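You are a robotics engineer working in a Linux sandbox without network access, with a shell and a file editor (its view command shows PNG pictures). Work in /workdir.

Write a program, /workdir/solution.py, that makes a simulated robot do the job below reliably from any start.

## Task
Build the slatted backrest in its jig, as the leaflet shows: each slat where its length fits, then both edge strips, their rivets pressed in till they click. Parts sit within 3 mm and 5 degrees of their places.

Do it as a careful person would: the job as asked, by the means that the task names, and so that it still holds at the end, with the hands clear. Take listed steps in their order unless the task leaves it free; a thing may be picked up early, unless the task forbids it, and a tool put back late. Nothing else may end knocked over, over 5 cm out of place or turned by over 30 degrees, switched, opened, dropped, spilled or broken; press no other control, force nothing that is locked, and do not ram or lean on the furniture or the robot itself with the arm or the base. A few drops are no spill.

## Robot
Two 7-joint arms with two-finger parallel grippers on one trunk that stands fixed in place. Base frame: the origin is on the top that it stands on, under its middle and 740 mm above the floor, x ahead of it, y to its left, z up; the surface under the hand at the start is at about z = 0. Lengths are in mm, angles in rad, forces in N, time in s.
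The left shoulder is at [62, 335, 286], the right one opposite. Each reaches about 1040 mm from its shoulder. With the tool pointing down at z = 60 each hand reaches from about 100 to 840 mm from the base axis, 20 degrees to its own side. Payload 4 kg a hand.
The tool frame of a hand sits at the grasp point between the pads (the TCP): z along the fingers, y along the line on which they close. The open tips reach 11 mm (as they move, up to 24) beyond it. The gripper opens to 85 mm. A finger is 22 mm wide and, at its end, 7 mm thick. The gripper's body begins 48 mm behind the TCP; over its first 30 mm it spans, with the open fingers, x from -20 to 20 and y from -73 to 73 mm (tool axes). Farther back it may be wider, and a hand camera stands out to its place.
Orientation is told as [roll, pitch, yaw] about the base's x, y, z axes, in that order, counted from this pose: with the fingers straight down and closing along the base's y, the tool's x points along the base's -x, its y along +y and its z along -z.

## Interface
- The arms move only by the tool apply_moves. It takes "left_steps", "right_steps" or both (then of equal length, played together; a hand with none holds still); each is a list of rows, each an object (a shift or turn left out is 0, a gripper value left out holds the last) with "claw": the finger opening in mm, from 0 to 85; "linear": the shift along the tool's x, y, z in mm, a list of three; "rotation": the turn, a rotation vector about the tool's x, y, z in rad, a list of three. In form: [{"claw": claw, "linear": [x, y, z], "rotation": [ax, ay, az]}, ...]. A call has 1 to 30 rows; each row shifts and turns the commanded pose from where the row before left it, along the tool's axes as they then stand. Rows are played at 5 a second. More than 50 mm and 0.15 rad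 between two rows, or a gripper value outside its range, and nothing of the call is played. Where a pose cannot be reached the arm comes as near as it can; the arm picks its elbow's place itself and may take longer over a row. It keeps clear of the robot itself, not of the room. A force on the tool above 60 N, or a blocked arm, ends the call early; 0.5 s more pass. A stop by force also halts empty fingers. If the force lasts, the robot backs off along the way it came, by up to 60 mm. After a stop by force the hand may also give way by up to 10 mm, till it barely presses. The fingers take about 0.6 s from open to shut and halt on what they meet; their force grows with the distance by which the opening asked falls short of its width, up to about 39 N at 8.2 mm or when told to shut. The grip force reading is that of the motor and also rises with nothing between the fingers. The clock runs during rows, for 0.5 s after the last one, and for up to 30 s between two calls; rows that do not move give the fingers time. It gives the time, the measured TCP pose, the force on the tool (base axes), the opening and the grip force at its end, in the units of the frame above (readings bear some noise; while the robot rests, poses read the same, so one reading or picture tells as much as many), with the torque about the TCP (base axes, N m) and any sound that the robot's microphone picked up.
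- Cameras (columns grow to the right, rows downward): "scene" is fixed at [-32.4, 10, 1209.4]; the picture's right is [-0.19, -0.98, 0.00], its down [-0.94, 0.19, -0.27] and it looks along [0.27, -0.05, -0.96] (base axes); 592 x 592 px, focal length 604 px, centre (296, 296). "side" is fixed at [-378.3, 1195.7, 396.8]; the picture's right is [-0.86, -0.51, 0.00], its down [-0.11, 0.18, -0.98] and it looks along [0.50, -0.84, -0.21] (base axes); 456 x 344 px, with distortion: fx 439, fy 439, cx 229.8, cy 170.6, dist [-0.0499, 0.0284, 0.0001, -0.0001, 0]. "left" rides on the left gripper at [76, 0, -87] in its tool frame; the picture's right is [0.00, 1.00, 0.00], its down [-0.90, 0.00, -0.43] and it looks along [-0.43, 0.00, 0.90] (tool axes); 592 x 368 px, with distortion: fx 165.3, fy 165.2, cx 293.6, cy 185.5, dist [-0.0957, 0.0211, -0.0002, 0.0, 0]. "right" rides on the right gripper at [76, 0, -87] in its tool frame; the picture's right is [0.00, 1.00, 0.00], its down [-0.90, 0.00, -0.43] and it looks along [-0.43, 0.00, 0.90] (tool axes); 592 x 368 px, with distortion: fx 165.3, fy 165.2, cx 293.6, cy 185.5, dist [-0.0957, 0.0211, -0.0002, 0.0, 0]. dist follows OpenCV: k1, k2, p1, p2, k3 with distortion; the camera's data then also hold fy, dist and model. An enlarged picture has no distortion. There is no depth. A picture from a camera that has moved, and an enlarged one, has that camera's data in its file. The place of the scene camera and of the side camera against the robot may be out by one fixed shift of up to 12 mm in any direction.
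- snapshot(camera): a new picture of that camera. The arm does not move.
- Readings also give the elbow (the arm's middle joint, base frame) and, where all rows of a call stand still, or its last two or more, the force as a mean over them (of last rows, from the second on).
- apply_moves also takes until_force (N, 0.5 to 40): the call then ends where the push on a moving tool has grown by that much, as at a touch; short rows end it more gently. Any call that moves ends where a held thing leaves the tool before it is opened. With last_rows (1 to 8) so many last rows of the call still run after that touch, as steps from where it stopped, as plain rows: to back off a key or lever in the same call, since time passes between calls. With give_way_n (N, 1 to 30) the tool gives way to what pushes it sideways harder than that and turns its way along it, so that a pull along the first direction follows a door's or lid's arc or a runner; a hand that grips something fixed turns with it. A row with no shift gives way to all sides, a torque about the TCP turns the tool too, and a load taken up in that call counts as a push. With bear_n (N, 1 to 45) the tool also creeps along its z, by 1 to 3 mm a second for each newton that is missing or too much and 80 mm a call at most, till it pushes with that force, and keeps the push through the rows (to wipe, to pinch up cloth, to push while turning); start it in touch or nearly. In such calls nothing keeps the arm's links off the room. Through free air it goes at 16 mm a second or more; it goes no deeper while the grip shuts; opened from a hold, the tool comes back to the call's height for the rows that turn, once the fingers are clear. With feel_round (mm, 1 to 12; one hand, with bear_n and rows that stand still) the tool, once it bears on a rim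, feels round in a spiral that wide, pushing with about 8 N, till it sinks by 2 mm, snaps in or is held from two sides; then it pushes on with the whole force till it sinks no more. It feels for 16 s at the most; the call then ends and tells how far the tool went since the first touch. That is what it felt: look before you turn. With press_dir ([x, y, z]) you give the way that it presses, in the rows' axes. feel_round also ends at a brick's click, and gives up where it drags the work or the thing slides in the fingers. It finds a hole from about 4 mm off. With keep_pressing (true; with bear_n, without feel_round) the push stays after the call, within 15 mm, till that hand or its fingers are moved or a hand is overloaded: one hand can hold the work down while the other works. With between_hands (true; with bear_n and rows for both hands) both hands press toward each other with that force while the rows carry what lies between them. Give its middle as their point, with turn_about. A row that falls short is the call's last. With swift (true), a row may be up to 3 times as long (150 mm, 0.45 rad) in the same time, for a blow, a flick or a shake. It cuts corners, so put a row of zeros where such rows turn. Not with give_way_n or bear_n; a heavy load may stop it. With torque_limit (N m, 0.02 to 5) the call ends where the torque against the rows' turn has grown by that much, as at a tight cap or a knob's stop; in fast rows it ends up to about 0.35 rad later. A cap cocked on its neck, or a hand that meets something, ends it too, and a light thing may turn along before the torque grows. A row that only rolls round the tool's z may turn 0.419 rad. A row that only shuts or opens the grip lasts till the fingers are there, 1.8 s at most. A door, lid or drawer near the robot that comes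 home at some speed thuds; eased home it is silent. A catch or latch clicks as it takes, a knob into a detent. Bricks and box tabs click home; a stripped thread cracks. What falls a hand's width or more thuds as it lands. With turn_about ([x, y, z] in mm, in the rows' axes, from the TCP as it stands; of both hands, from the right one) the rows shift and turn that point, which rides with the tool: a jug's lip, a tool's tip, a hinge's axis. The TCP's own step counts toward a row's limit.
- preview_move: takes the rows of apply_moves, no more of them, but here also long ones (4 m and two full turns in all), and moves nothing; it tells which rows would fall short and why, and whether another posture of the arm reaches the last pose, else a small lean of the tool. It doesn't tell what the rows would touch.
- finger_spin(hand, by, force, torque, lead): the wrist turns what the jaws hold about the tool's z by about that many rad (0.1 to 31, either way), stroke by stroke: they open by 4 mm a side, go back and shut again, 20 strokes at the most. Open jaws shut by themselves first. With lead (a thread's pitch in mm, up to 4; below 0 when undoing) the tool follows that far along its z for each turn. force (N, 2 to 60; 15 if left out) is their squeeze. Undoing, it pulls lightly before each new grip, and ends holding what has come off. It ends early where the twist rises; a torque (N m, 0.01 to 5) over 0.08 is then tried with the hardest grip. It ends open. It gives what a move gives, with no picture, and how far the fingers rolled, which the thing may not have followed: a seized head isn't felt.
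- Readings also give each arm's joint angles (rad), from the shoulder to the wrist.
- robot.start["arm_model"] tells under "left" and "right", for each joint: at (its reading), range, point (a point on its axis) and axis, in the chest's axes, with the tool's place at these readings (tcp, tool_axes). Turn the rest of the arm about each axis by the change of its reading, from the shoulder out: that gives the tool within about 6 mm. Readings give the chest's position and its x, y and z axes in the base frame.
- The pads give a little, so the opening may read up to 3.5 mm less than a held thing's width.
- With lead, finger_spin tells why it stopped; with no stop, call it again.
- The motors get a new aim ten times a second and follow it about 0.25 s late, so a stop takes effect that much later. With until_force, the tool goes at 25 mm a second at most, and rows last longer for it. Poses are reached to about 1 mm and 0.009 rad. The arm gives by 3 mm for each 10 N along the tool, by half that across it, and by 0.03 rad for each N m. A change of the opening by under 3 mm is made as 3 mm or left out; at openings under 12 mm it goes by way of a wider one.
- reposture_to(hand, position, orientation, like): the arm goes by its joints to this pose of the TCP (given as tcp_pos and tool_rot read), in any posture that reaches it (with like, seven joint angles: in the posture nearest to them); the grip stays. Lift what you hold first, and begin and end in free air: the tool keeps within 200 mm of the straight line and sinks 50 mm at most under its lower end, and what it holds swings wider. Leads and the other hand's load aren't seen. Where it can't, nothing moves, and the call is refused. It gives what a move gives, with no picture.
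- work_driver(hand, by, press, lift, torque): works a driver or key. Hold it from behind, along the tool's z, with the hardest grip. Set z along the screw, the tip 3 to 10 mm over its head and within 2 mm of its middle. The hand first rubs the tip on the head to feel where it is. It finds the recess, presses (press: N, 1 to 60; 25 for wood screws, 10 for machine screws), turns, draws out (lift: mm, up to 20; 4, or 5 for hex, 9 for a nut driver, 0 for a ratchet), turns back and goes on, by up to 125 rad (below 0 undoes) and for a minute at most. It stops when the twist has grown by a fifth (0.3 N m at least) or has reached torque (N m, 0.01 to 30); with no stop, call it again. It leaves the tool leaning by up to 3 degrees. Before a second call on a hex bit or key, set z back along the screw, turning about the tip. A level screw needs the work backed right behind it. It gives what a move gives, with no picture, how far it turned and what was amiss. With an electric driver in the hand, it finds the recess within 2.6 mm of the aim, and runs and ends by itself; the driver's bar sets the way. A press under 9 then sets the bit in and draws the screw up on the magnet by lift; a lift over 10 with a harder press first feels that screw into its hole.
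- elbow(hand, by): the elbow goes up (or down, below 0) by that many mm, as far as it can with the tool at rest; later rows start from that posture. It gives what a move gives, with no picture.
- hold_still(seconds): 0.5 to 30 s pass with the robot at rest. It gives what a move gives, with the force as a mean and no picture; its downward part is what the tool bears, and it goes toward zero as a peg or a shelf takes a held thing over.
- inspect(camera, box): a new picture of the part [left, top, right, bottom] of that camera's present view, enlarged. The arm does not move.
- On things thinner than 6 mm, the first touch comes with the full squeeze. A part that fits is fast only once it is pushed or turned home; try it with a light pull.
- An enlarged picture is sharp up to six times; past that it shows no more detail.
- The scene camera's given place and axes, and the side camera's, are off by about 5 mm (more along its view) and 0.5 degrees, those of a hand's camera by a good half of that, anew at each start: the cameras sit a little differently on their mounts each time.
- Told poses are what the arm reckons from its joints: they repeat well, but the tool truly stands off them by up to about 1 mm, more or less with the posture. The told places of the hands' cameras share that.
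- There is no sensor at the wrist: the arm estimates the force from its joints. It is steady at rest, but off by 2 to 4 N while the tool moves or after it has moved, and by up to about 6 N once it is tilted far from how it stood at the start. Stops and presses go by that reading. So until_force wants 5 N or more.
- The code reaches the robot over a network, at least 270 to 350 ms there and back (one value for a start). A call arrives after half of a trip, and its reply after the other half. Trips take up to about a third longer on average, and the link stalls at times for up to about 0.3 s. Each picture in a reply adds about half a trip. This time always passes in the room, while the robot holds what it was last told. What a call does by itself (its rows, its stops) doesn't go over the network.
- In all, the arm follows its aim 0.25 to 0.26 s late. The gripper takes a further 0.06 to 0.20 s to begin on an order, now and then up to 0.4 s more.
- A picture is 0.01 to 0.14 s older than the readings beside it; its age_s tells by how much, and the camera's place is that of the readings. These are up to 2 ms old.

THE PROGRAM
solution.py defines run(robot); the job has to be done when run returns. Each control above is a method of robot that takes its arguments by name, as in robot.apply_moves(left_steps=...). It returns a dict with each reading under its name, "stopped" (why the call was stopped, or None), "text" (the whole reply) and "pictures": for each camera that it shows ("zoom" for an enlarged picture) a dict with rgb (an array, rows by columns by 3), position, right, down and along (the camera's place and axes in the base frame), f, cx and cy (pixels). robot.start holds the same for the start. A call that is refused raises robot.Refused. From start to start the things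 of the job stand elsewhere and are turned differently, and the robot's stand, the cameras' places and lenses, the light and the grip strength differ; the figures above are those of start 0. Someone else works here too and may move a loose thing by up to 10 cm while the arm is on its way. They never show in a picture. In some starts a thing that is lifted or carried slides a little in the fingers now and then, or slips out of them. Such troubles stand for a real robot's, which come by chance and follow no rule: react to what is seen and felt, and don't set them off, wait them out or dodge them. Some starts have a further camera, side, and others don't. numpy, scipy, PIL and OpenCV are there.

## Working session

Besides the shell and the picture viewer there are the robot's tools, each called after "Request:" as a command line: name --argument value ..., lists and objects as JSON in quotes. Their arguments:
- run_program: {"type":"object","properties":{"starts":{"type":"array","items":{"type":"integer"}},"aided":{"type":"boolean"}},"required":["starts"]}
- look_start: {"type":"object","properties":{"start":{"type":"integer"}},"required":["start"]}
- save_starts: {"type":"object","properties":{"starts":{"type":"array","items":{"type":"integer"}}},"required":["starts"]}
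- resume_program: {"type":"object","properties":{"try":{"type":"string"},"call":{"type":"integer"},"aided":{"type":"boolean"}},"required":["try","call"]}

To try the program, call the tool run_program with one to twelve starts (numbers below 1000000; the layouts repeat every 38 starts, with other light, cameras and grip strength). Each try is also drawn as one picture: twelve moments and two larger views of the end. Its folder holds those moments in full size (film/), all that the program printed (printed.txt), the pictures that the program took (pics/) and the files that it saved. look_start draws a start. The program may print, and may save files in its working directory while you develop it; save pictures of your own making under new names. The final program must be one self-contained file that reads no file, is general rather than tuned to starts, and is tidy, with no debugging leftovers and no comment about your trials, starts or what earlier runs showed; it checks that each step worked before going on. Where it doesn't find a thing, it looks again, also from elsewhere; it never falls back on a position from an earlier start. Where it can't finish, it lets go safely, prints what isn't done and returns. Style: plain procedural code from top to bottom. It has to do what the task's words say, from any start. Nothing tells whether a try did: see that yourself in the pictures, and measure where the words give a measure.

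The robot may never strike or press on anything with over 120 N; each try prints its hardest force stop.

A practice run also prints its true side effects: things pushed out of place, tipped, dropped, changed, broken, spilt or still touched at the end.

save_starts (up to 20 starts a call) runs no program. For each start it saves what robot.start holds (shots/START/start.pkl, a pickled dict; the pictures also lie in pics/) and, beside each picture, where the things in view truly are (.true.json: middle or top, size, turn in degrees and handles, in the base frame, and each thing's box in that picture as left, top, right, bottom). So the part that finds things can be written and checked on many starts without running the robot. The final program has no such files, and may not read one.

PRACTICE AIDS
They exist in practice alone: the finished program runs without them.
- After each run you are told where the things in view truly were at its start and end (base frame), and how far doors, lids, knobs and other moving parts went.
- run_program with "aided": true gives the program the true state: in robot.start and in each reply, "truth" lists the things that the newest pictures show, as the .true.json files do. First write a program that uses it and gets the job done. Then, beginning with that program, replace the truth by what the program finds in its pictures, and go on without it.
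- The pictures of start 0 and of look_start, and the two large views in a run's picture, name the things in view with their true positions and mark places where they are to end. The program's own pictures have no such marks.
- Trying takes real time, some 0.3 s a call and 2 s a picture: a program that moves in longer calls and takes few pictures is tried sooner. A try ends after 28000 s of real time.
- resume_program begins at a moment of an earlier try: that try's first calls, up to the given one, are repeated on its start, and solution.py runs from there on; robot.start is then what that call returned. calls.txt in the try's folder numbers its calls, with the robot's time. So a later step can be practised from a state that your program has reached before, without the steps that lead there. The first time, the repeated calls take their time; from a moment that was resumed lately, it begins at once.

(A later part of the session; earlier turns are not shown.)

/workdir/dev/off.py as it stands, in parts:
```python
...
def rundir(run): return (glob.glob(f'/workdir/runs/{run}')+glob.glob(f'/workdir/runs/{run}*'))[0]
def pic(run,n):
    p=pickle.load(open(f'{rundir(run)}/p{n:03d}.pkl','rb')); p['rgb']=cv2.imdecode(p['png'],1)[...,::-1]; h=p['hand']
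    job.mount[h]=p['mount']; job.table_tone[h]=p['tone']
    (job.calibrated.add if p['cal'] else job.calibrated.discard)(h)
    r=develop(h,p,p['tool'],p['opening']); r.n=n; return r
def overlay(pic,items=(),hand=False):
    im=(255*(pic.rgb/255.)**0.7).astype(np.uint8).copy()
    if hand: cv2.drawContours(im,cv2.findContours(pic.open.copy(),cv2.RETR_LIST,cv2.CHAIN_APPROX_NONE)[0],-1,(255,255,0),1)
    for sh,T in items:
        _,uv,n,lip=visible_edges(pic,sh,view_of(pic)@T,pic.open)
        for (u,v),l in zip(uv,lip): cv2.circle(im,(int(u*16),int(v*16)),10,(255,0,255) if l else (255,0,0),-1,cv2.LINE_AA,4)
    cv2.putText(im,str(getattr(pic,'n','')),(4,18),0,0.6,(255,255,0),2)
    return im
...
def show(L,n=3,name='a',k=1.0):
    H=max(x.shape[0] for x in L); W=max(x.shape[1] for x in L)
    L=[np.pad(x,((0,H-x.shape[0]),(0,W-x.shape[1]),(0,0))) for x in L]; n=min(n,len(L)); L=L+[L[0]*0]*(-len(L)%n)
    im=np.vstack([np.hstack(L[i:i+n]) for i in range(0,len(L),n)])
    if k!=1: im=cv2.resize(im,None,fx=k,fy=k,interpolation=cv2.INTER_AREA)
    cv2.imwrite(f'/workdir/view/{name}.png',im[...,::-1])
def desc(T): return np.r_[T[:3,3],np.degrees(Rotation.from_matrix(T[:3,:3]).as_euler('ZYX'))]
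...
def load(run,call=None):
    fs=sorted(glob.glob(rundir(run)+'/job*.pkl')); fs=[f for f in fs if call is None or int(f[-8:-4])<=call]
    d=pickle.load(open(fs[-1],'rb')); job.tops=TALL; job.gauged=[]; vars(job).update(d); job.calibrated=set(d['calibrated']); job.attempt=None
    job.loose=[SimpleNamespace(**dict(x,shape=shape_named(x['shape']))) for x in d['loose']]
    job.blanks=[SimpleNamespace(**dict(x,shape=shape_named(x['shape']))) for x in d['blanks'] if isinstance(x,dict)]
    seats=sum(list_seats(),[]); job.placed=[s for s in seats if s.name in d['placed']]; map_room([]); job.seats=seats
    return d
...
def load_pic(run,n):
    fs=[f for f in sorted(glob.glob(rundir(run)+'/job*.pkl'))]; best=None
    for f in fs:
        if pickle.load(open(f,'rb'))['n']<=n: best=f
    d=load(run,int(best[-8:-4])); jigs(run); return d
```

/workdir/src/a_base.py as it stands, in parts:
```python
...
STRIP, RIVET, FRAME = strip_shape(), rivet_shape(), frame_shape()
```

```bash
cd /workdir; grep -n 'passed its limit\|blocked\|refused' runs/054_start158/log.txt | cut -c1-260; grep -v '^    fit\|^   frame\|^   misfit\|^   touch\|^  part' runs/054_start158/log.txt | cut -c1-230 | head -60
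```

```text
367:   refused reposture_to it found no way there; nothing moved
369:   refused reposture_to it found no way there; nothing moved
371:   refused reposture_to it found no way there; nothing moved
373:   refused reposture_to it found no way there; nothing moved
375:   refused reposture_to it found no way there; nothing moved
377:   refused reposture_to it found no way there; nothing moved
379:   refused reposture_to it found no way there; nothing moved
381:   refused reposture_to it found no way there; nothing moved
383:   refused reposture_to it found no way there; nothing moved
385:   refused reposture_to it found no way there; nothing moved
387:   refused reposture_to it found no way there; nothing moved
389:   refused reposture_to it found no way there; nothing moved
628:   reply 1376.5 ['stopped in row 5 (right hand): the force on the tool passed its limit at 174 N (the readings are from after the stop); the commanded pose is now the measured one']
629:   reply 1378.4 ['stopped in row 3 (right hand): the force on the tool passed its limit at 69 N (the readings are from after the stop); the commanded pose is now the measured one']
630:   reply 1382.0 ['stopped in row 2 (right hand): the force on the tool passed its limit at 182 N (the readings are from after the stop); the commanded pose is now the measured one']
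631:   reply 1383.6 ['stopped in row 3 (right hand): the force on the tool passed its limit at 80 N (the readings are from after the stop); the commanded pose is now the measured one']
636:   reply 1391.9 ['the right upper arm leant on something, up to 65 N', 'hardest press of base, trunk or arm so far: 64 N', 'stopped in row 15 (right hand): the arm was blocked (upper arm on something outside); the commanded pose is now the measured one']
637:   reply 1393.2 ['the right upper arm leant on something, up to 63 N', 'hardest press of base, trunk or arm so far: 64 N', 'stopped in row 3 (right hand): the arm was blocked (upper arm on something outside); the commanded pose is now the measured one']
638:   reply 1394.4 ['the right upper arm leant on something, up to 62 N', 'hardest press of base, trunk or arm so far: 64 N', 'stopped in row 3 (right hand): the arm was blocked (upper arm on something outside); the commanded pose is now the measured one']
639:   reply 1395.7 ['the right upper arm leant on something, up to 64 N', 'hardest press of base, trunk or arm so far: 64 N', 'stopped in row 3 (right hand): the arm was blocked (upper arm on something outside); the commanded pose is now the measured one']
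640:   reply 1396.9 ['the right upper arm leant on something, up to 63 N', 'hardest press of base, trunk or arm so far: 64 N', 'stopped in row 3 (right hand): the arm was blocked (upper arm on something outside); the commanded pose is now the measured one']
641:   reply 1398.1 ['the right upper arm leant on something, up to 61 N', 'hardest press of base, trunk or arm so far: 64 N', 'stopped in row 3 (right hand): the arm was blocked (upper arm on something outside); the commanded pose is now the measured one']
645:   reply 1403.6 ['the right upper arm leant on something, up to 65 N', 'hardest press of base, trunk or arm so far: 64 N', 'stopped in row 3 (right hand): the arm was blocked (upper arm on something outside); the commanded pose is now the measured one']
646:   reply 1404.8 ['the right upper arm leant on something, up to 63 N', 'hardest press of base, trunk or arm so far: 64 N', 'stopped in row 3 (right hand): the arm was blocked (upper arm on something outside); the commanded pose is now the measured one']
647:   reply 1406.2 ['the right upper arm leant on something, up to 83 N', 'hardest press of base, trunk or arm so far: 80 N', 'stopped in row 3 (right hand): the arm was blocked (upper arm on something outside); the commanded pose is now the measured one']
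648:   reply 1407.4 ['the right upper arm leant on something, up to 83 N', 'hardest press of base, trunk or arm so far: 80 N', 'stopped in row 3 (right hand): the arm was blocked (upper arm on something outside); the commanded pose is now the measured one']
649:   reply 1408.7 ['the right upper arm leant on something, up to 59 N', 'hardest press of base, trunk or arm so far: 80 N', 'stopped in row 3 (right hand): the arm was blocked (upper arm on something outside); the commanded pose is now the measured one']
650:   reply 1409.9 ['the right upper arm leant on something, up to 59 N', 'hardest press of base, trunk or arm so far: 80 N', 'stopped in row 3 (right hand): the arm was blocked (upper arm on something outside); the commanded pose is now the measured one']
654:   reply 1413.9 ['the right upper arm leant on something, up to 64 N', 'hardest press of base, trunk or arm so far: 80 N', 'stopped in row 3 (right hand): the arm was blocked (upper arm on something outside); the commanded pose is now the measured one']
655:   reply 1415.2 ['the right upper arm leant on something, up to 63 N', 'hardest press of base, trunk or arm so far: 80 N', 'stopped in row 3 (right hand): the arm was blocked (upper arm on something outside); the commanded pose is now the measured one']
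656:   reply 1416.4 ['the right upper arm leant on something, up to 60 N', 'hardest press of base, trunk or arm so far: 80 N', 'stopped in row 3 (right hand): the arm was blocked (upper arm on something outside); the commanded pose is now the measured one']
657:   reply 1417.7 ['the right upper arm leant on something, up to 64 N', 'hardest press of base, trunk or arm so far: 80 N', 'stopped in row 3 (right hand): the arm was blocked (upper arm on something outside); the commanded pose is now the measured one']
658:   reply 1418.9 ['the right upper arm leant on something, up to 58 N', 'hardest press of base, trunk or arm so far: 80 N', 'stopped in row 2 (right hand): the arm was blocked (upper arm on something outside); the commanded pose is now the measured one']
659:   reply 1420.1 ['the right upper arm leant on something, up to 61 N', 'hardest press of base, trunk or arm so far: 80 N', 'stopped in row 3 (right hand): the arm was blocked (upper arm on something outside); the commanded pose is now the measured one']
663:   reply 1424.5 ['the right upper arm leant on something, up to 64 N', 'hardest press of base, trunk or arm so far: 80 N', 'stopped in row 3 (right hand): the arm was blocked (upper arm on something outside); the commanded pose is now the measured one']
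664:   reply 1425.8 ['the right upper arm leant on something, up to 59 N', 'hardest press of base, trunk or arm so far: 80 N', 'stopped in row 3 (right hand): the arm was blocked (upper arm on something outside); the commanded pose is now the measured one']
665:   reply 1427.0 ['the right upper arm leant on something, up to 59 N', 'hardest press of base, trunk or arm so far: 80 N', 'stopped in row 3 (right hand): the arm was blocked (upper arm on something outside); the commanded pose is now the measured one']
666:   reply 1428.2 ['the right upper arm leant on something, up to 62 N', 'hardest press of base, trunk or arm so far: 80 N', 'stopped in row 3 (right hand): the arm was blocked (upper arm on something outside); the commanded pose is now the measured one']
667:   reply 1429.5 ['the right upper arm leant on something, up to 83 N', 'hardest press of base, trunk or arm so far: 80 N', 'stopped in row 3 (right hand): the arm was blocked (upper arm on something outside); the commanded pose is now the measured one']
668:   reply 1430.8 ['the right upper arm leant on something, up to 61 N', 'hardest press of base, trunk or arm so far: 80 N', 'stopped in row 3 (right hand): the arm was blocked (upper arm on something outside); the commanded pose is now the measured one']
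672:   reply 1435.0 ['the right upper arm leant on something, up to 67 N', 'hardest press of base, trunk or arm so far: 80 N', 'stopped in row 3 (right hand): the arm was blocked (upper arm on something outside); the commanded pose is now the measured one']
673:   reply 1436.3 ['the right upper arm leant on something, up to 57 N', 'hardest press of base, trunk or arm so far: 80 N', 'stopped in row 3 (right hand): the arm was blocked (upper arm on something outside); the commanded pose is now the measured one']
674:   reply 1437.5 ['the right upper arm leant on something, up to 60 N', 'hardest press of base, trunk or arm so far: 80 N', 'stopped in row 3 (right hand): the arm was blocked (upper arm on something outside); the commanded pose is now the measured one']
675:   reply 1438.8 ['the right upper arm leant on something, up to 61 N', 'hardest press of base, trunk or arm so far: 80 N', 'stopped in row 3 (right hand): the arm was blocked (upper arm on something outside); the commanded pose is now the measured one']
676:   reply 1440.0 ['the right upper arm leant on something, up to 64 N', 'hardest press of base, trunk or arm so far: 80 N', 'stopped in row 3 (right hand): the arm was blocked (upper arm on something outside); the commanded pose is now the measured one']
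677:   reply 1441.2 ['the right upper arm leant on something, up to 62 N', 'hardest press of base, trunk or arm so far: 80 N', 'stopped in row 3 (right hand): the arm was blocked (upper arm on something outside); the commanded pose is now the measured one']
681:   reply 1445.8 ['the right upper arm leant on something, up to 65 N', 'hardest press of base, trunk or arm so far: 80 N', 'stopped in row 3 (right hand): the arm was blocked (upper arm on something outside); the commanded pose is now the measured one']
682:   reply 1447.0 ['the right upper arm leant on something, up to 60 N', 'hardest press of base, trunk or arm so far: 80 N', 'stopped in row 3 (right hand): the arm was blocked (upper arm on something outside); the commanded pose is now the measured one']
683:   reply 1448.2 ['the right upper arm leant on something, up to 60 N', 'hardest press of base, trunk or arm so far: 80 N', 'stopped in row 3 (right hand): the arm was blocked (upper arm on something outside); the commanded pose is now the measured one']
684:   reply 1449.5 ['the right upper arm leant on something, up to 64 N', 'hardest press of base, trunk or arm so far: 80 N', 'stopped in row 3 (right hand): the arm was blocked (upper arm on something outside); the commanded pose is now the measured one']
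685:   reply 1450.8 ['the right upper arm leant on something, up to 63 N', 'hardest press of base, trunk or arm so far: 80 N', 'stopped in row 3 (right hand): the arm was blocked (upper arm on something outside); the commanded pose is now the measured one']
686:   reply 1452.1 ['the right upper arm leant on something, up to 63 N', 'hardest press of base, trunk or arm so far: 80 N', 'stopped in row 3 (right hand): the arm was blocked (upper arm on something outside); the commanded pose is now the measured one']
690:   reply 1456.2 ['the right upper arm leant on something, up to 66 N', 'hardest press of base, trunk or arm so far: 80 N', 'stopped in row 3 (right hand): the arm was blocked (upper arm on something outside); the commanded pose is now the measured one']
691:   reply 1457.4 ['the right upper arm leant on something, up to 62 N', 'hardest press of base, trunk or arm so far: 80 N', 'stopped in row 3 (right hand): the arm was blocked (upper arm on something outside); the commanded pose is now the measured one']
692:   reply 1458.7 ['the right upper arm leant on something, up to 62 N', 'hardest press of base, trunk or arm so far: 80 N', 'stopped in row 3 (right hand): the arm was blocked (upper arm on something outside); the commanded pose is now the measured one']
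693:   reply 1459.9 ['the right upper arm leant on something, up to 64 N', 'hardest press of base, trunk or arm so far: 80 N', 'stopped in row 3 (right hand): the arm was blocked (upper arm on something outside); the commanded pose is now the measured one']
694:   reply 1461.2 ['the right upper arm leant on something, up to 61 N', 'hardest press of base, trunk or arm so far: 80 N', 'stopped in row 3 (right hand): the arm was blocked (upper arm on something outside); the commanded pose is now the measured one']
695:   reply 1462.4 ['the right upper arm leant on something, up to 60 N', 'hardest press of base, trunk or arm so far: 80 N', 'stopped in row 3 (right hand): the arm was blocked (upper arm on something outside); the commanded pose is now the measured one']
699:   reply 1466.9 ['the right upper arm leant on something, up to 63 N', 'hardest press of base, trunk or arm so far: 80 N', 'stopped in row 3 (right hand): the arm was blocked (upper arm on something outside); the commanded pose is now the measured one']
700:   reply 1468.2 ['the right upper arm leant on something, up to 62 N', 'hardest press of base, trunk or arm so far: 80 N', 'stopped in row 3 (right hand): the arm was blocked (upper arm on something outside); the commanded pose is now the measured one']
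701:   reply 1469.4 ['the right upper arm leant on something, up to 85 N', 'hardest press of base, trunk or arm so far: 82 N', 'stopped in row 3 (right hand): the arm was blocked (upper arm on something outside); the commanded pose is now the measured one']
702:   reply 1470.7 ['the right upper arm leant on something, up to 58 N', 'hardest press of base, trunk or arm so far: 82 N', 'stopped in row 3 (right hand): the arm was blocked (upper arm on something outside); the commanded pose is now the measured one']
703:   reply 1471.9 ['the right upper arm leant on something, up to 85 N', 'hardest press of base, trunk or arm so far: 82 N', 'stopped in row 3 (right hand): the arm was blocked (upper arm on something outside); the commanded pose is now the measured one']
704:   reply 1473.2 ['the right upper arm leant on something, up to 63 N', 'hardest press of base, trunk or arm so far: 82 N', 'stopped in row 3 (right hand): the arm was blocked (upper arm on something outside); the commanded pose is now the measured one']
708:   reply 1479.2 ['the right upper arm leant on something, up to 63 N', 'hardest press of base, trunk or arm so far: 82 N', 'stopped in row 3 (right hand): the arm was blocked (upper arm on something outside); the commanded pose is now the measured one']
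709:   reply 1480.4 ['the right upper arm leant on something, up to 64 N', 'hardest press of base, trunk or arm so far: 82 N', 'stopped in row 3 (right hand): the arm was blocked (upper arm on something outside); the commanded pose is now the measured one']
710:   reply 1481.7 ['the right upper arm leant on something, up to 59 N', 'hardest press of base, trunk or arm so far: 82 N', 'stopped in row 3 (right hand): the arm was blocked (upper arm on something outside); the commanded pose is now the measured one']
711:   reply 1482.9 ['the right upper arm leant on something, up to 60 N', 'hardest press of base, trunk or arm so far: 82 N', 'stopped in row 3 (right hand): the arm was blocked (upper arm on something outside); the commanded pose is now the measured one']
712:   reply 1484.2 ['the right upper arm leant on something, up to 60 N', 'hardest press of base, trunk or arm so far: 82 N', 'stopped in row 3 (right hand): the arm was blocked (upper arm on something outside); the commanded pose is now the measured one']
713:   reply 1485.4 ['the right upper arm leant on something, up to 63 N', 'hardest press of base, trunk or arm so far: 82 N', 'stopped in row 3 (right hand): the arm was blocked (upper arm on something outside); the commanded pose is now the measured one']
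717:   reply 1489.7 ['the right upper arm leant on something, up to 85 N', 'hardest press of base, trunk or arm so far: 83 N', 'stopped in row 3 (right hand): the arm was blocked (upper arm on something outside); the commanded pose is now the measured one']
718:   reply 1491.0 ['the right upper arm leant on something, up to 65 N', 'hardest press of base, trunk or arm so far: 83 N', 'stopped in row 3 (right hand): the arm was blocked (upper arm on something outside); the commanded pose is now the measured one']
719:   reply 1492.2 ['the right upper arm leant on something, up to 84 N', 'hardest press of base, trunk or arm so far: 83 N', 'stopped in row 3 (right hand): the arm was blocked (upper arm on something outside); the commanded pose is now the measured one']
720:   reply 1493.5 ['the right upper arm leant on something, up to 60 N', 'hardest press of base, trunk or arm so far: 83 N', 'stopped in row 3 (right hand): the arm was blocked (upper arm on something outside); the commanded pose is now the measured one']
721:   reply 1494.8 ['the right upper arm leant on something, up to 65 N', 'hardest press of base, trunk or arm so far: 83 N', 'stopped in row 3 (right hand): the arm was blocked (upper arm on something outside); the commanded pose is now the measured one']
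722:   reply 1496.0 ['the right upper arm leant on something, up to 64 N', 'hardest press of base, trunk or arm so far: 83 N', 'stopped in row 3 (right hand): the arm was blocked (upper arm on something outside); the commanded pose is now the measured one']
726:   reply 1500.4 ['the right upper arm leant on something, up to 65 N', 'hardest press of base, trunk or arm so far: 83 N', 'stopped in row 3 (right hand): the arm was blocked (upper arm on something outside); the commanded pose is now the measured one']
727:   reply 1501.6 ['the right upper arm leant on something, up to 63 N', 'hardest press of base, trunk or arm so far: 83 N', 'stopped in row 3 (right hand): the arm was blocked (upper arm on something outside); the commanded pose is now the measured one']
728:   reply 1502.9 ['the right upper arm leant on something, up to 63 N', 'hardest press of base, trunk or arm so far: 83 N', 'stopped in row 3 (right hand): the arm was blocked (upper arm on something outside); the commanded pose is now the measured one']
729:   reply 1504.2 ['the right upper arm leant on something, up to 65 N', 'hardest press of base, trunk or arm so far: 83 N', 'stopped in row 3 (right hand): the arm was blocked (upper arm on something outside); the commanded pose is now the measured one']
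730:   reply 1505.4 ['the right upper arm leant on something, up to 62 N', 'hardest press of base, trunk or arm so far: 83 N', 'stopped in row 3 (right hand): the arm was blocked (upper arm on something outside); the commanded pose is now the measured one']
731:   reply 1506.7 ['the right upper arm leant on something, up to 64 N', 'hardest press of base, trunk or arm so far: 83 N', 'stopped in row 3 (right hand): the arm was blocked (upper arm on something outside); the commanded pose is now the measured one']
735:   reply 1511.0 ['the right upper arm leant on something, up to 89 N', 'hardest press of base, trunk or arm so far: 88 N', 'stopped in row 3 (right hand): the arm was blocked (upper arm on something outside); the commanded pose is now the measured one']
736:   reply 1512.2 ['the right upper arm leant on something, up to 62 N', 'hardest press of base, trunk or arm so far: 88 N', 'stopped in row 3 (right hand): the arm was blocked (upper arm on something outside); the commanded pose is now the measured one']
737:   reply 1513.5 ['the right upper arm leant on something, up to 64 N', 'hardest press of base, trunk or arm so far: 88 N', 'stopped in row 3 (right hand): the arm was blocked (upper arm on something outside); the commanded pose is now the measured one']
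738:   reply 1514.8 ['the right upper arm leant on something, up to 60 N', 'hardest press of base, trunk or arm so far: 88 N', 'stopped in row 3 (right hand): the arm was blocked (upper arm on something outside); the commanded pose is now the measured one']
739:   reply 1516.1 ['the right upper arm leant on something, up to 64 N', 'hardest press of base, trunk or arm so far: 88 N', 'stopped in row 3 (right hand): the arm was blocked (upper arm on something outside); the commanded pose is now the measured one']
740:   reply 1517.3 ['the right upper arm leant on something, up to 61 N', 'hardest press of base, trunk or arm so far: 88 N', 'stopped in row 3 (right hand): the arm was blocked (upper arm on something outside); the commanded pose is now the measured one']
744:   reply 1521.4 ['the right upper arm leant on something, up to 65 N', 'hardest press of base, trunk or arm so far: 88 N', 'stopped in row 3 (right hand): the arm was blocked (upper arm on something outside); the commanded pose is now the measured one']
745:   reply 1522.6 ['the right upper arm leant on something, up to 64 N', 'hardest press of base, trunk or arm so far: 88 N', 'stopped in row 3 (right hand): the arm was blocked (upper arm on something outside); the commanded pose is now the measured one']
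746:   reply 1523.9 ['the right upper arm leant on something, up to 64 N', 'hardest press of base, trunk or arm so far: 88 N', 'stopped in row 3 (right hand): the arm was blocked (upper arm on something outside); the commanded pose is now the measured one']
747:   reply 1525.2 ['the right upper arm leant on something, up to 62 N', 'hardest press of base, trunk or arm so far: 88 N', 'stopped in row 3 (right hand): the arm was blocked (upper arm on something outside); the commanded pose is now the measured one']
748:   reply 1526.4 ['the right upper arm leant on something, up to 86 N', 'hardest press of base, trunk or arm so far: 88 N', 'stopped in row 3 (right hand): the arm was blocked (upper arm on something outside); the commanded pose is now the measured one']
749:   reply 1527.7 ['the right upper arm leant on something, up to 85 N', 'hardest press of base, trunk or arm so far: 88 N', 'stopped in row 3 (right hand): the arm was blocked (upper arm on something outside); the commanded pose is now the measured one']
753:   reply 1531.9 ['the right upper arm leant on something, up to 65 N', 'hardest press of base, trunk or arm so far: 88 N', 'stopped in row 3 (right hand): the arm was blocked (upper arm on something outside); the commanded pose is now the measured one']
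754:   reply 1533.2 ['the right upper arm leant on something, up to 64 N', 'hardest press of base, trunk or arm so far: 88 N', 'stopped in row 3 (right hand): the arm was blocked (upper arm on something outside); the commanded pose is now the measured one']
755:   reply 1534.4 ['the right upper arm leant on something, up to 84 N', 'hardest press of base, trunk or arm so far: 88 N', 'stopped in row 3 (right hand): the arm was blocked (upper arm on something outside); the commanded pose is now the measured one']
756:   reply 1535.7 ['the right upper arm leant on something, up to 64 N', 'hardest press of base, trunk or arm so far: 88 N', 'stopped in row 3 (right hand): the arm was blocked (upper arm on something outside); the commanded pose is now the measured one']
757:   reply 1537.0 ['the right upper arm leant on something, up to 64 N', 'hardest press of base, trunk or arm so far: 88 N', 'stopped in row 3 (right hand): the arm was blocked (upper arm on something outside); the commanded pose is now the measured one']
758:   reply 1538.3 ['the right upper arm leant on something, up to 61 N', 'hardest press of base, trunk or arm so far: 88 N', 'stopped in row 3 (right hand): the arm was blocked (upper arm on something outside); the commanded pose is now the measured one']
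frame [360.7  -17.94  21.56  -0.05   0.    -0.01] 2.2
 look right pic 2 [ 330.2  -458.3   339.9   -90.1    -0.17 -180.  ] [-0.26 -0.03 -0.18  1.78 -0.01  1.39  1.14] cpu 0.2 t 16.7
 look right pic 3 [ 329.4  -266.4   339.8   -89.99   -0.17  180.  ] [ 0.18 -0.07  0.04  1.83 -0.    1.39  1.8 ] cpu 0.2 t 20.4
 look right pic 4 [330.   -74.9  339.3  -89.99  -0.29 180.  ] [ 0.7   0.15  0.06  1.59 -0.01  1.41  2.34] cpu 0.4 t 32.2
 look left pic 5 [330.3  115.7  339.9  -89.87   0.23 179.89] [-0.59  0.09 -0.08  1.66  0.01  1.4   0.89] cpu 0.4 t 44.4
 look left pic 6 [330.1  306.7  339.8  -89.7    0.11 179.89] [-0.13 -0.09  0.05  1.84  0.01  1.4   1.48] cpu 0.2 t 47.9
 look left pic 7 [329.9  498.4  340.   -89.87  -0.11 180.  ] [ 0.35  0.02  0.22  1.74 -0.01  1.39  2.14] cpu 0.2 t 51.5
frame [363.77 -15.9   21.91   0.06  -0.02  -0.03] 2.3
 look left pic 8 [ 434.4    12.6   185.4  -157.71    0.11  179.89] [-0.66  0.54 -0.07  1.54  0.04  1.07  2.01] cpu 0.3 t 60.9
 look left pic 9 [310.    38.   185.1  -45.01  -0.17 179.89] [-0.85  0.32 -0.01  1.9   0.    0.92 -0.07] cpu 0.3 t 68.7
 look left pic 10 [ 334.4   -86.3   185.     67.59    0.   -179.89] [-1.    0.56  0.02  1.51 -0.02  1.08 -2.15] cpu 0.5 t 78.4
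calibrated left [ 0.59  0.86 -2.72  0.01  0.26 -0.18] frame [361.19 -15.5   24.08   0.1    0.     0.  ]
 look right pic 12 [ 431.6   -45.    186.7   157.48   -0.11 -179.89] [ 0.62  0.49  0.05  1.61 -0.03  1.04 -2.08] cpu 0.5 t 95.8
 look right pic 13 [307.9  -69.5  187.    45.07  -0.23 180.  ] [ 0.82  0.27 -0.02  1.97  0.01  0.9   0.01] cpu 0.3 t 103.6
 look right pic 14 [332.1   54.8  187.   -67.41  -0.11 179.89] [ 0.98  0.5  -0.04  1.6   0.02  1.04  2.11] cpu 0.3 t 111.3
calibrated right [-0.1  -1.98 -7.88 -0.18  0.3  -0.12] frame [361.69 -15.74  24.25  -0.04   0.     0.  ]
== slat 1 pic 16 call 36 t 111.3
took slat0 right cost 0.2/0.2 [ 442.92 -280.39   45.22   -3.89    0.    180.  ] open 33 width 20.0 40.0 t 132.2
   reply 158.6 ["stopped in row 13 (right hand): the force on the tool changed by as much as was asked; the commanded pose now lies on the row's line, as far along as the tool got"]
== slat 2 pic 26 call 72 t 162.6
took slat1 left cost 0.2/0.8 [335.12 335.26  45.21  -2.06   0.   180.  ] open 33 width 20.0 39.6 t 180.3
  plan left [array([417., -27., 109., -90.,   0., 180.]), array([417., -27.,  84., -90.,   0., 180.])] 0.2
   reply 211.5 ["stopped in row 11 (left hand): the force on the tool changed by as much as was asked; the commanded pose now lies on the row's line, as far along as the tool got"]
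== slat 3 pic 36 call 111 t 215.3
took slat2 right cost 1.0/1.0 [ 292.36 -400.45   45.42   -1.59    8.59  180.  ] open 33 width 20.0 39.8 t 228.1
  plan right [array([ 329., -122.,  130.,  -52.,    0.,  180.]), array([389., -30.,  84., -90.,   9., 180.])] 0.1
   reply 254.7 ["stopped in row 11 (right hand): the force on the tool changed by as much as was asked; the commanded pose now lies on the row's line, as far along as the tool got"]
== slat 4 pic 46 call 141 t 258.5
  plan right [array([390., -70.,  90., -52.,   0., 180.]), array([298., 206.,  62., 179.,   0., 180.])] 0.1
!! take Setback: the part does not lie where it was seen pic 48 t 277.0
!!!! slat 4 the part does not lie where it was seen pic 48 t 277.0
== slat 4 pic 48 call 147 t 277.0
 look right pic 48 [ 363.5   151.5   313.    134.79    0.23 -179.89] [ 1.03  0.65 -0.06  0.91  0.04  1.58 -1.37] cpu 0.3 t 282.2
 look right pic 49 [183.1  151.7  313.8  134.91   0.17 180.  ] [ 1.32  0.46  0.01  1.24 -0.01  1.45 -1.03] cpu 0.3 t 284.9
took slat3 right cost 0.2/0.2 [224.45 229.49  45.19 178.83   0.   180.  ] open 33 width 20.0 39.8 t 301.8
  plan right [array([362.,  -3., 109.,  90.,   0., 180.]), array([362.,  -3.,  84.,  90.,   0., 180.])] 0.1
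   reply 322.2 ["stopped in row 11 (right hand): the force on the tool changed by as much as was asked; the commanded pose now lies on the row's line, as far along as the tool got"]
== slat 5 pic 60 call 185 t 326.5
  plan left [array([292., 384., 214.,  -0.,   9., 180.]), array([292., 384.,  64.,  -0.,   9., 180.])] 0.2
took slat4 left cost 1.0/1.1 [292.5  384.13  45.52  -0.1    8.59 180.  ] open 33 width 20.0 40.1 t 341.9
  plan left [array([ 334.,  -31.,  109.,  -90.,    9., -180.]), array([ 334.,  -31.,   84.,  -90.,    9., -180.])] 0.1
   reply 349.3 ['stopped (left hand): the held thing left the tool; the commanded pose is now the measured one']
!! travel Setback: the part slipped out of the fingers pic 62 t 349.3
!!!! slat 5 the part slipped out of the fingers pic 62 t 349.3
== slat 5 pic 62 call 197 t 349.3
 look left pic 62 [328.   264.5  313.2  -45.13   0.   180.  ] [-0.24 -0.07  0.    1.9   0.    1.3   0.55] cpu 0.2 t 352.4
 look left pic 63 [ 439.1   367.    312.9   -22.61    0.06 -179.89] [ 0.09  0.18  0.02  1.64 -0.    1.32  0.5 ] cpu 0.2 t 355.1
 look left pic 64 [ 382.4   302.6   204.3  -112.51    0.11 -180.  ] [-0.05  0.17 -0.03  2.04  0.01  0.93  1.87] cpu 0.2 t 363.5
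 look left pic 65 [ 337.2   216.3   230.1  -135.14   17.3   179.83] [-0.64  0.05 -0.07  2.13  0.37  0.97  1.45] cpu 0.2 t 366.7
 look left pic 66 [ 458.    361.8   185.4  -112.51  -17.19  179.71] [ 0.26  0.47  0.    1.71 -0.26  1.17  2.35] cpu 0.2 t 371.0
examined slat4 [354.81 234.27   5.98 130.55   2.22  -2.86] 0.95/0.92 cpu 0.8
  plan left [array([316., 398., 340., -75.,   0., 180.]), array([247., 517., 340.,  45.,   0., 180.])] 0.1
  plan right [array([ 400., -330.,  340.,    0.,    0.,  180.]), array([344., 243.,  66., 131.,   2., 177.])] 0.1
took slat4 right cost 0.2/0.2 [344.18 243.25  50.31 130.55   2.22 177.14] open 33 width 20.0 39.5 t 397.0
  plan right [array([334.,  -4., 109.,  90.,   0., 180.]), array([334.,  -4.,  84.,  90.,   0., 180.])] 0.1
   reply 410.4 ["stopped in row 11 (right hand): the force on the tool changed by as much as was asked; the commanded pose now lies on the row's line, as far along as the tool got"]
== slat 6 pic 77 call 236 t 414.1
took slat5 right cost 0.2/0.2 [ 406.99 -346.97   45.18   -0.18    0.    180.  ] open 33 width 20.0 39.6 t 429.8
  plan right [array([ 368., -187.,  130.,   62.,    0.,  180.]), array([306.,  -4.,  84.,  90.,   0., 180.])] 0.3
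   reply 448.2 ["stopped in row 11 (right hand): the force on the tool changed by as much as was asked; the commanded pose now lies on the row's line, as far along as the tool got"]
```

View /workdir/runs/054_start158/film.png

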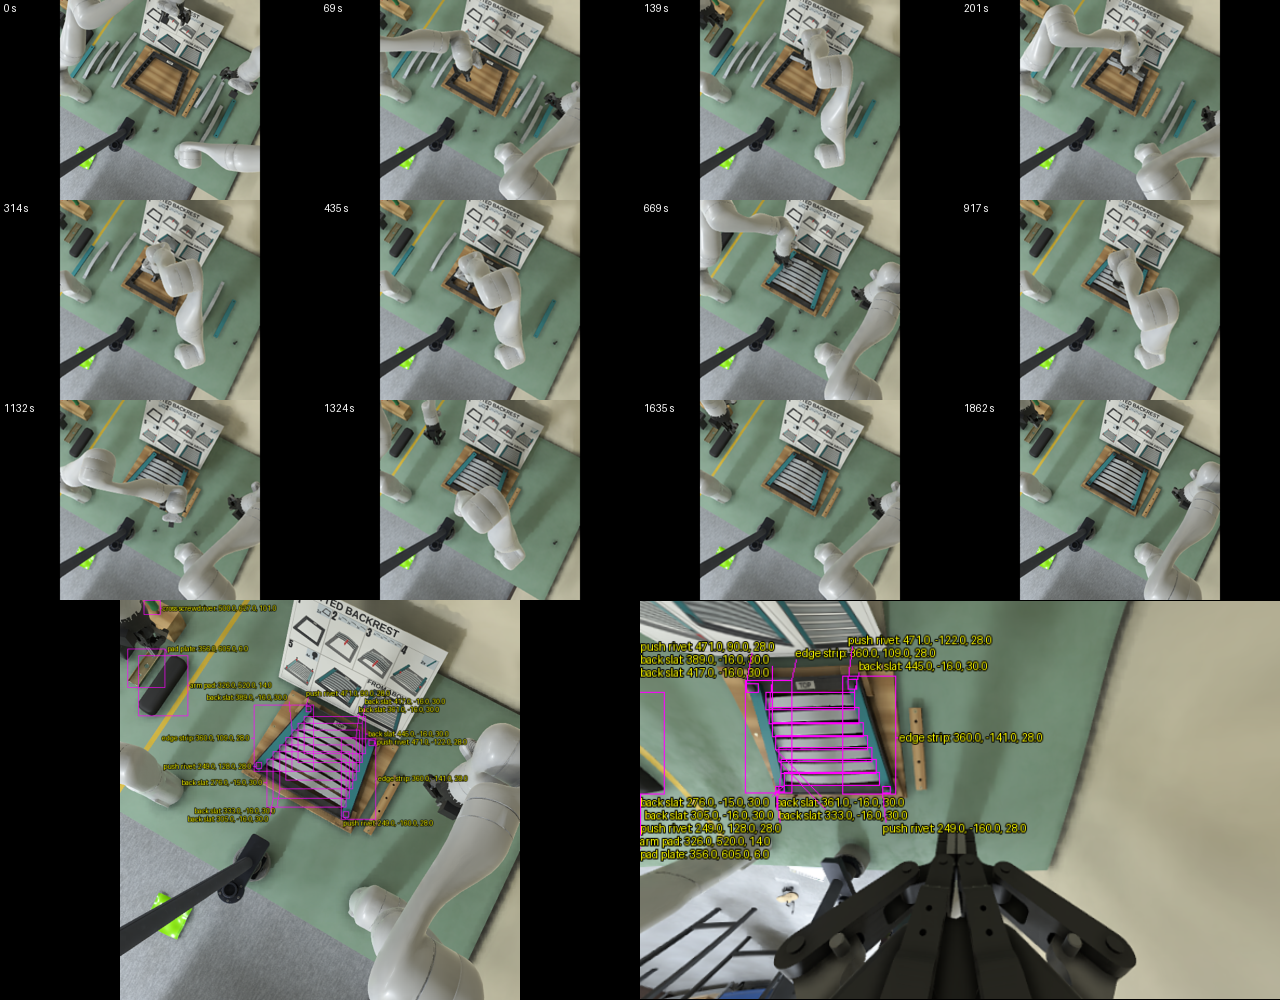

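```bash
cd /workdir; sed -n '600,644p' runs/054_start158/log.txt | cut -c1-200; awk '$2>1355 && $2<1395' runs/054_start158/calls.txt | tr '\n' ';'
```

```text
== rivet 3 pic 171 call 736 t 1283.1
 look left pic 171 [ 362.1   291.1   109.2    22.72    0.17 -179.77] [-0.12  0.33 -0.    2.24  0.    0.57 -0.52] cpu 0.2 t 1287.3
 look left pic 172 [379.5  352.   109.7   45.07   0.29 179.89] [ 0.08  0.35 -0.    2.2  -0.01  0.59 -0.71] cpu 0.2 t 1289.5
examined rivet [433.67 319.57   7.89 -94.41  -2.78  -0.15] 1.00/1.00 cpu 1.0
    fit rivet pics [173] [432.87 319.3    8.48 -94.42  -3.34  -0.15] moved [ 0.36 -0.78  0.58 -0.01 -0.55  0.  ] 1.00/1.00
took rivet left cost 1.0/1.0 [ 433.71  320.12   26.69  -94.41    0.   -180.  ] open 26 width 14.8 39.6 t 1310.6
  plan left [array([435., 330.,  76.,  30.,  20., 180.]), array([435., 330.,  66.,  30.,  20., 180.])] 0.1
set down left cost 3.6/3.9 [435.   330.    27.2   30.    20.05 180.  ] open 0 [429.58 327.15   9.05  29.77  17.21  -0.21] cpu 3.2 t 1328.4
== rivet 3 pic 174 call 757 t 1328.4
 look left pic 174 [ 364.7   301.1   109.7    22.67    0.11 -179.71] [-0.11  0.33  0.02  2.24 -0.01  0.58 -0.48] cpu 0.2 t 1331.0
 look left pic 175 [358.7  245.3  109.8    0.21   0.17 180.  ] [-0.27  0.34 -0.    2.23  0.    0.58 -0.28] cpu 0.2 t 1333.2
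examined rivet [431.6  325.78   8.3   33.39  17.32   0.87] 0.99/1.00 cpu 1.0
  plan right [array([420., 318., 214.,  33., -45., 180.]), array([420., 318.,  64.,  33., -45., 180.])] 0.1
    fit rivet pics [176] [431.15 325.07   8.75  33.22  17.32   0.82] moved [-0.87 -0.34  0.2  -0.16 -0.    0.  ] 1.00/1.00
took rivet right cost 0.9/1.4 [419.97 318.11  25.23  33.39 -44.68 180.  ] open 26 width 14.4 40.2 t 1359.5
  plan right [array([420., 318.,  89.,  34., -44., 180.]), array([192.,  69.,  90., -22.,   0., 180.]), array([ 471.,   79.,   79., -104.,   28.,  180.])] 0.3
    fit rivet pics [177] [ 474.13   90.02   60.45 -105.73   82.11   -0.38] moved [-0.8   0.12  0.04 -0.16 -7.8   0.01] 0.56/1.00
    fit rivet pics [177] [ 474.     89.42   58.82 -105.34   67.99    0.07] moved [ 0.96  0.14  0.43 -0.31 -7.59  0.02] 0.66/1.00
    fit rivet pics [177] [473.75  89.38  59.34  71.74  77.78 177.16] moved [ 0.11 -0.08  0.81  0.73 -2.02 -0.01] 0.47/1.00
    fit rivet pics [177] [ 474.12   89.8    58.65 -105.49   64.14    0.01] moved [ 1.    0.15 -0.26 -0.58  2.88 -0.01] 0.67/1.00
    fit rivet pics [177] [ 474.31   89.6    58.93   77.99   60.61 -177.02] moved [ 0.44  0.41  0.7  -1.31  0.8  -0.01] 0.51/1.00
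    fit strip pics [177] [362.02 108.6   24.25  -9.93   0.02  -0.01] moved [-0.63 -0.99 -0.   -0.07  0.02 -0.01] 0.95/0.92
    fit rivet pics [178] [466.34  91.21  65.78  74.21  89.61 179.86] moved [ 0.5   0.28 -0.35 -0.03  1.03 -0.  ] 0.69/1.00
    fit rivet pics [178] [ 466.15   91.18   66.07 -101.78   77.6     3.92] moved [ 0.14  0.11 -0.31  0.6   2.59  0.01] 0.61/1.00
    fit rivet pics [178] [ 466.38   91.23   65.08   75.76   79.02 -178.75] moved [ 1.26  0.33 -0.08 -0.06 -2.7   0.  ] 0.64/1.00
    fit rivet pics [178] [ 466.14   91.1    65.41 -103.65   64.05    2.13] moved [ 0.67  0.12 -0.59  0.47  3.36  0.01] 0.74/1.00
    fit rivet pics [178] [466.03  90.73  65.73  73.64  65.06 179.19] moved [ 0.4   0.12  0.44  0.75 -3.06 -0.02] 0.52/1.00
    fit strip pics [178] [362.02 107.9   24.25  -9.95   0.04  -0.  ] moved [-0.51 -1.68 -0.   -0.09  0.04 -0.  ] 1.00/1.00
   reply 1376.5 ['stopped in row 5 (right hand): the force on the tool passed its limit at 174 N (the readings are from after the stop); the commanded pose is now the measured one']
   reply 1378.4 ['stopped in row 3 (right hand): the force on the tool passed its limit at 69 N (the readings are from after the stop); the commanded pose is now the measured one']
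   reply 1382.0 ['stopped in row 2 (right hand): the force on the tool passed its limit at 182 N (the readings are from after the stop); the commanded pose is now the measured one']
   reply 1383.6 ['stopped in row 3 (right hand): the force on the tool passed its limit at 80 N (the readings are from after the stop); the commanded pose is now the measured one']
   reply 1386.7 ["stopped in row 5 (right hand): the force on the tool changed by as much as was asked; the commanded pose now lies on the row's line, as far along as the tool got"]
   touch True [474.6  71.8  90.6] [-3.9  0.8  0.3]
    fit rivet pics [179] [ 479.89   93.16   83.08 -106.33   78.18   -1.87] moved [-0.76 -0.1  -0.09  0.02 -0.25 -0.  ] 0.79/1.00
    fit strip pics [179] [359.55 109.51  24.25  -9.99   0.15  -0.  ] moved [-3.22 -0.52 -0.   -0.14  0.15 -0.  ] 0.98/1.00
   reply 1391.9 ['the right upper arm leant on something, up to 65 N', 'hardest press of base, trunk or arm so far: 64 N', 'stopped in row 15 (right hand): the arm was blocked (upper arm on something 
   reply 1393.2 ['the right upper arm leant on something, up to 63 N', 'hardest press of base, trunk or arm so far: 64 N', 'stopped in row 3 (right hand): the arm was blocked (upper arm on something o
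   reply 1394.4 ['the right upper arm leant on something, up to 62 N', 'hardest press of base, trunk or arm so far: 64 N', 'stopped in row 3 (right hand): the arm was blocked (upper arm on something o
   reply 1395.7 ['the right upper arm leant on something, up to 64 N', 'hardest press of base, trunk or arm so far: 64 N', 'stopped in row 3 (right hand): the arm was blocked (upper arm on something o
   reply 1396.9 ['the right upper arm leant on something, up to 63 N', 'hardest press of base, trunk or arm so far: 64 N', 'stopped in row 3 (right hand): the arm was blocked (upper arm on something o
   reply 1398.1 ['the right upper arm leant on something, up to 61 N', 'hardest press of base, trunk or arm so far: 64 N', 'stopped in row 3 (right hand): the arm was blocked (upper arm on something o
   reply 1401.2 ['the right upper arm leant on something, up to 9 N', 'hardest press of base, trunk or arm so far: 64 N', "stopped in row 11 (right hand): the force on the tool changed by as much as w
   touch True [390.5 -11.9  84.2] [-3.4  1.6  3.1]
   reply 1402.2 ['the right upper arm leant on something, up to 11 N', 'hardest press of base, trunk or arm so far: 64 N']
772 1356.6 s apply_moves;773 1358.0 s apply_moves;774 1359.5 s apply_moves;775 1361.3 s reposture_to;776 1366.2 s reposture_to;777 1369.8 s reposture_to;778 1370.2 s inspect;779 1372.7 s apply_moves;780 1373.7 s apply_moves;781 1374.0 s inspect;782 1376.5 s apply_moves;783 1378.4 s apply_moves;784 1379.6 s apply_moves;785 1382.0 s apply_moves;786 1383.6 s apply_moves;787 1384.8 s apply_moves;788 1386.7 s apply_moves;789 1387.0 s inspect;790 1388.2 s apply_moves;791 1391.9 s apply_moves;792 1393.2 s apply_moves;793 1394.4 s apply_moves;
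```

```bash
cd /workdir; cat > /tmp/t7.py <<'EOF'
exec(open('dev/off.py').read())
run='054_start158'; F=pickle.load(open(rundir(run)+'/fits.pkl','rb')); L=[]
for n in (177,178,179):
    load_pic(run,n); p=pic(run,n); print(n,desc(p.tool))
    g=max([f for f in F if f[0]==[n] and f[1]=='rivet'],key=lambda f:f[4])
    L+=[overlay(p),overlay(p,[(RIVET,g[3])],True)]
show(L,2)
EOF
python /tmp/t7.py; grep -n 'rivet 1' runs/054_start158/log.txt | head; sed -n '345,400p' runs/054_start158/log.txt | cut -c1-200 | grep -v refused
```

```text
177 [ 471.     78.5    78.   -104.43   27.9  -179.89]
178 [ 460.9    72.8    78.8  -104.03   53.11 -179.08]
179 [ 474.6    71.8    90.6  -105.     67.49  178.51]
444:== rivet 1 pic 132 call 417 t 712.5
453:== rivet 1 pic 135 call 436 t 760.6
497:!!!! rivet 1 the rivet does not go into the frame pic 141 t 898.3
502:== rivet 1 pic 141 call 537 t 907.8
517:== rivet 1 pic 146 call 565 t 959.7
525:== rivet 1 pic 149 call 585 t 1002.1
905:== press rivet 1 pic 203 call 1011 t 1757.6
924:pressed rivet 1 left cost 0.0/0.0 [ 473.02 -122.     65.05   67.5     0.   -180.  ] open 0 t 1788.3
   touch True [ 373.7 -137.9   51.8] [0.5 0.2 0.7]
    fit strip pics [107, 108] [ 361.49 -140.64   25.99 -170.19    0.42    0.  ] moved [ 0.17  0.08  1.21 -0.    0.41  0.  ] 0.92/0.00
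    fit strip pics [107, 108] [ 365.02 -140.14   26.99 -170.28    1.23   -0.  ] moved [ 0.43  0.12  0.97 -0.1   0.81 -0.  ] 0.73/0.00
    fit strip pics [107, 108] [ 357.62 -141.38   26.58 -170.26    1.01   -0.  ] moved [-0.06  0.07  0.62 -0.07  0.59 -0.  ] 0.73/0.00
    fit strip pics [107, 108] [ 368.37 -139.57   27.06 -170.29    1.24   -0.  ] moved [ 1.03  0.12  1.03 -0.1   0.82 -0.  ] 0.64/0.00
    fit strip pics [107, 108] [ 353.02 -142.2    26.73 -170.29    1.19   -0.  ] moved [ 0.61  0.09  0.8  -0.1   0.77 -0.  ] 0.66/0.00
   frame [361.93 -15.31  24.27   0.08   0.01   0.03] 0.0
   misfit [0.64 2.7 ] [  -0.65   -0.21    1.78 -179.93    0.43    0.03]
    fit strip pics [109, 110] [ 361.1  -140.64   25.16 -170.24    0.41    0.26] moved [ 0.39 -0.06 -0.82 -0.05 -0.01  0.26] 1.00/1.00
   frame [361.87 -15.45  24.25  -0.03  -0.     0.  ] 0.0
   misfit [0.74 1.79] [  -0.71   -0.08    0.91 -179.87    0.41    0.26]
== strip 2 pic 111 call 354 t 561.0
   misfit [361.28 -23.95] [-197.25  313.58  -23.95 -171.09    0.      0.  ]
 look left pic 111 [490.5  381.5  344.3   67.41   0.11 180.  ] [ 0.09  0.29  0.05  1.39 -0.02  1.46 -1.04] cpu 0.2 t 567.8
 look left pic 112 [ 460.5   593.4   344.3   112.51    0.   -179.77] [ 0.6   0.41 -0.02  1.22  0.01  1.51 -1.39] cpu 0.2 t 571.0
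 look left pic 113 [290.4  722.   344.6  157.83   0.   179.77] [ 1.03  0.34  0.02  1.32 -0.01  1.48 -1.71] cpu 0.2 t 573.9
 look left pic 114 [  78.5   691.9   343.9  -157.31    0.29  179.89] [ 1.46  0.12  0.07  1.61 -0.01  1.41 -2.  ] cpu 0.2 t 576.9
 look left pic 115 [ -49.3   522.    344.3  -112.39    0.11  179.94] [ 2.04 -0.22  0.04  1.93  0.01  1.43 -2.24] cpu 0.2 t 580.1
  plan right None 3.2
  plan right None 3.3
!! travel Setback: no free route pic 116 t 580.1
  plan right [array([190., -16., 220.,  28.,   0., 180.]), array([ -9., 197., 326.,  67., -17., 180.])] 0.1
  plan right [array([102.,  88., 220.,  44.,   0., 180.]), array([ -9., 197., 326.,  67., -17., 180.])] 0.1
  plan right [array([101.,  88., 245.,  44.,  -0., 180.]), array([ -9., 197., 326.,  67., -17., 180.])] 0.1
  plan right [array([101.,  88., 270.,  44.,  -0., 180.]), array([ -9., 197., 326.,  67., -17., 180.])] 0.1
  plan right [array([ 101.,   89.,  296.,   44.,   -0., -180.]), array([ -9., 197., 326.,  67., -17., 180.])] 0.1
  plan right [array([101.,  88., 321.,  44.,  -0., 180.]), array([ -9., 197., 326.,  67., -17., 180.])] 0.1
!! travel Setback: no free route pic 116 t 599.0
  plan right [array([  4., 228., 342.,  67., -34., 180.]), array([  4., 228., 317.,  67., -34., 180.])] 0.1
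  plan right [array([  4., 228., 362.,  67., -34., 180.]), array([  4., 228., 317.,  67., -34., 180.])] 0.1
  plan right [array([  4., 228., 327.,  67., -34., 180.]), array([  4., 228., 317.,  67., -34., 180.])] 0.1
  plan right [array([  4., 228., 342.,  67., -34., 180.]), array([  4., 228., 317.,  67., -34., 180.])] 0.1
  plan right [array([  4., 228., 362.,  67., -34., 180.]), array([  4., 228., 317.,  67., -34., 180.])] 0.1
!! travel Setback: no free route pic 116 t 605.0
!! look Setback: no camera gets a view there pic 116 t 605.0
  plan right None 3.4
  plan right None 3.3
!! travel Setback: no free route pic 116 t 605.0
  plan right None 3.1
  plan right None 3.3
!! travel Setback: no free route pic 116 t 605.0
  plan right None 3.2
  plan right None 3.4
!! travel Setback: no free route pic 116 t 605.0
```

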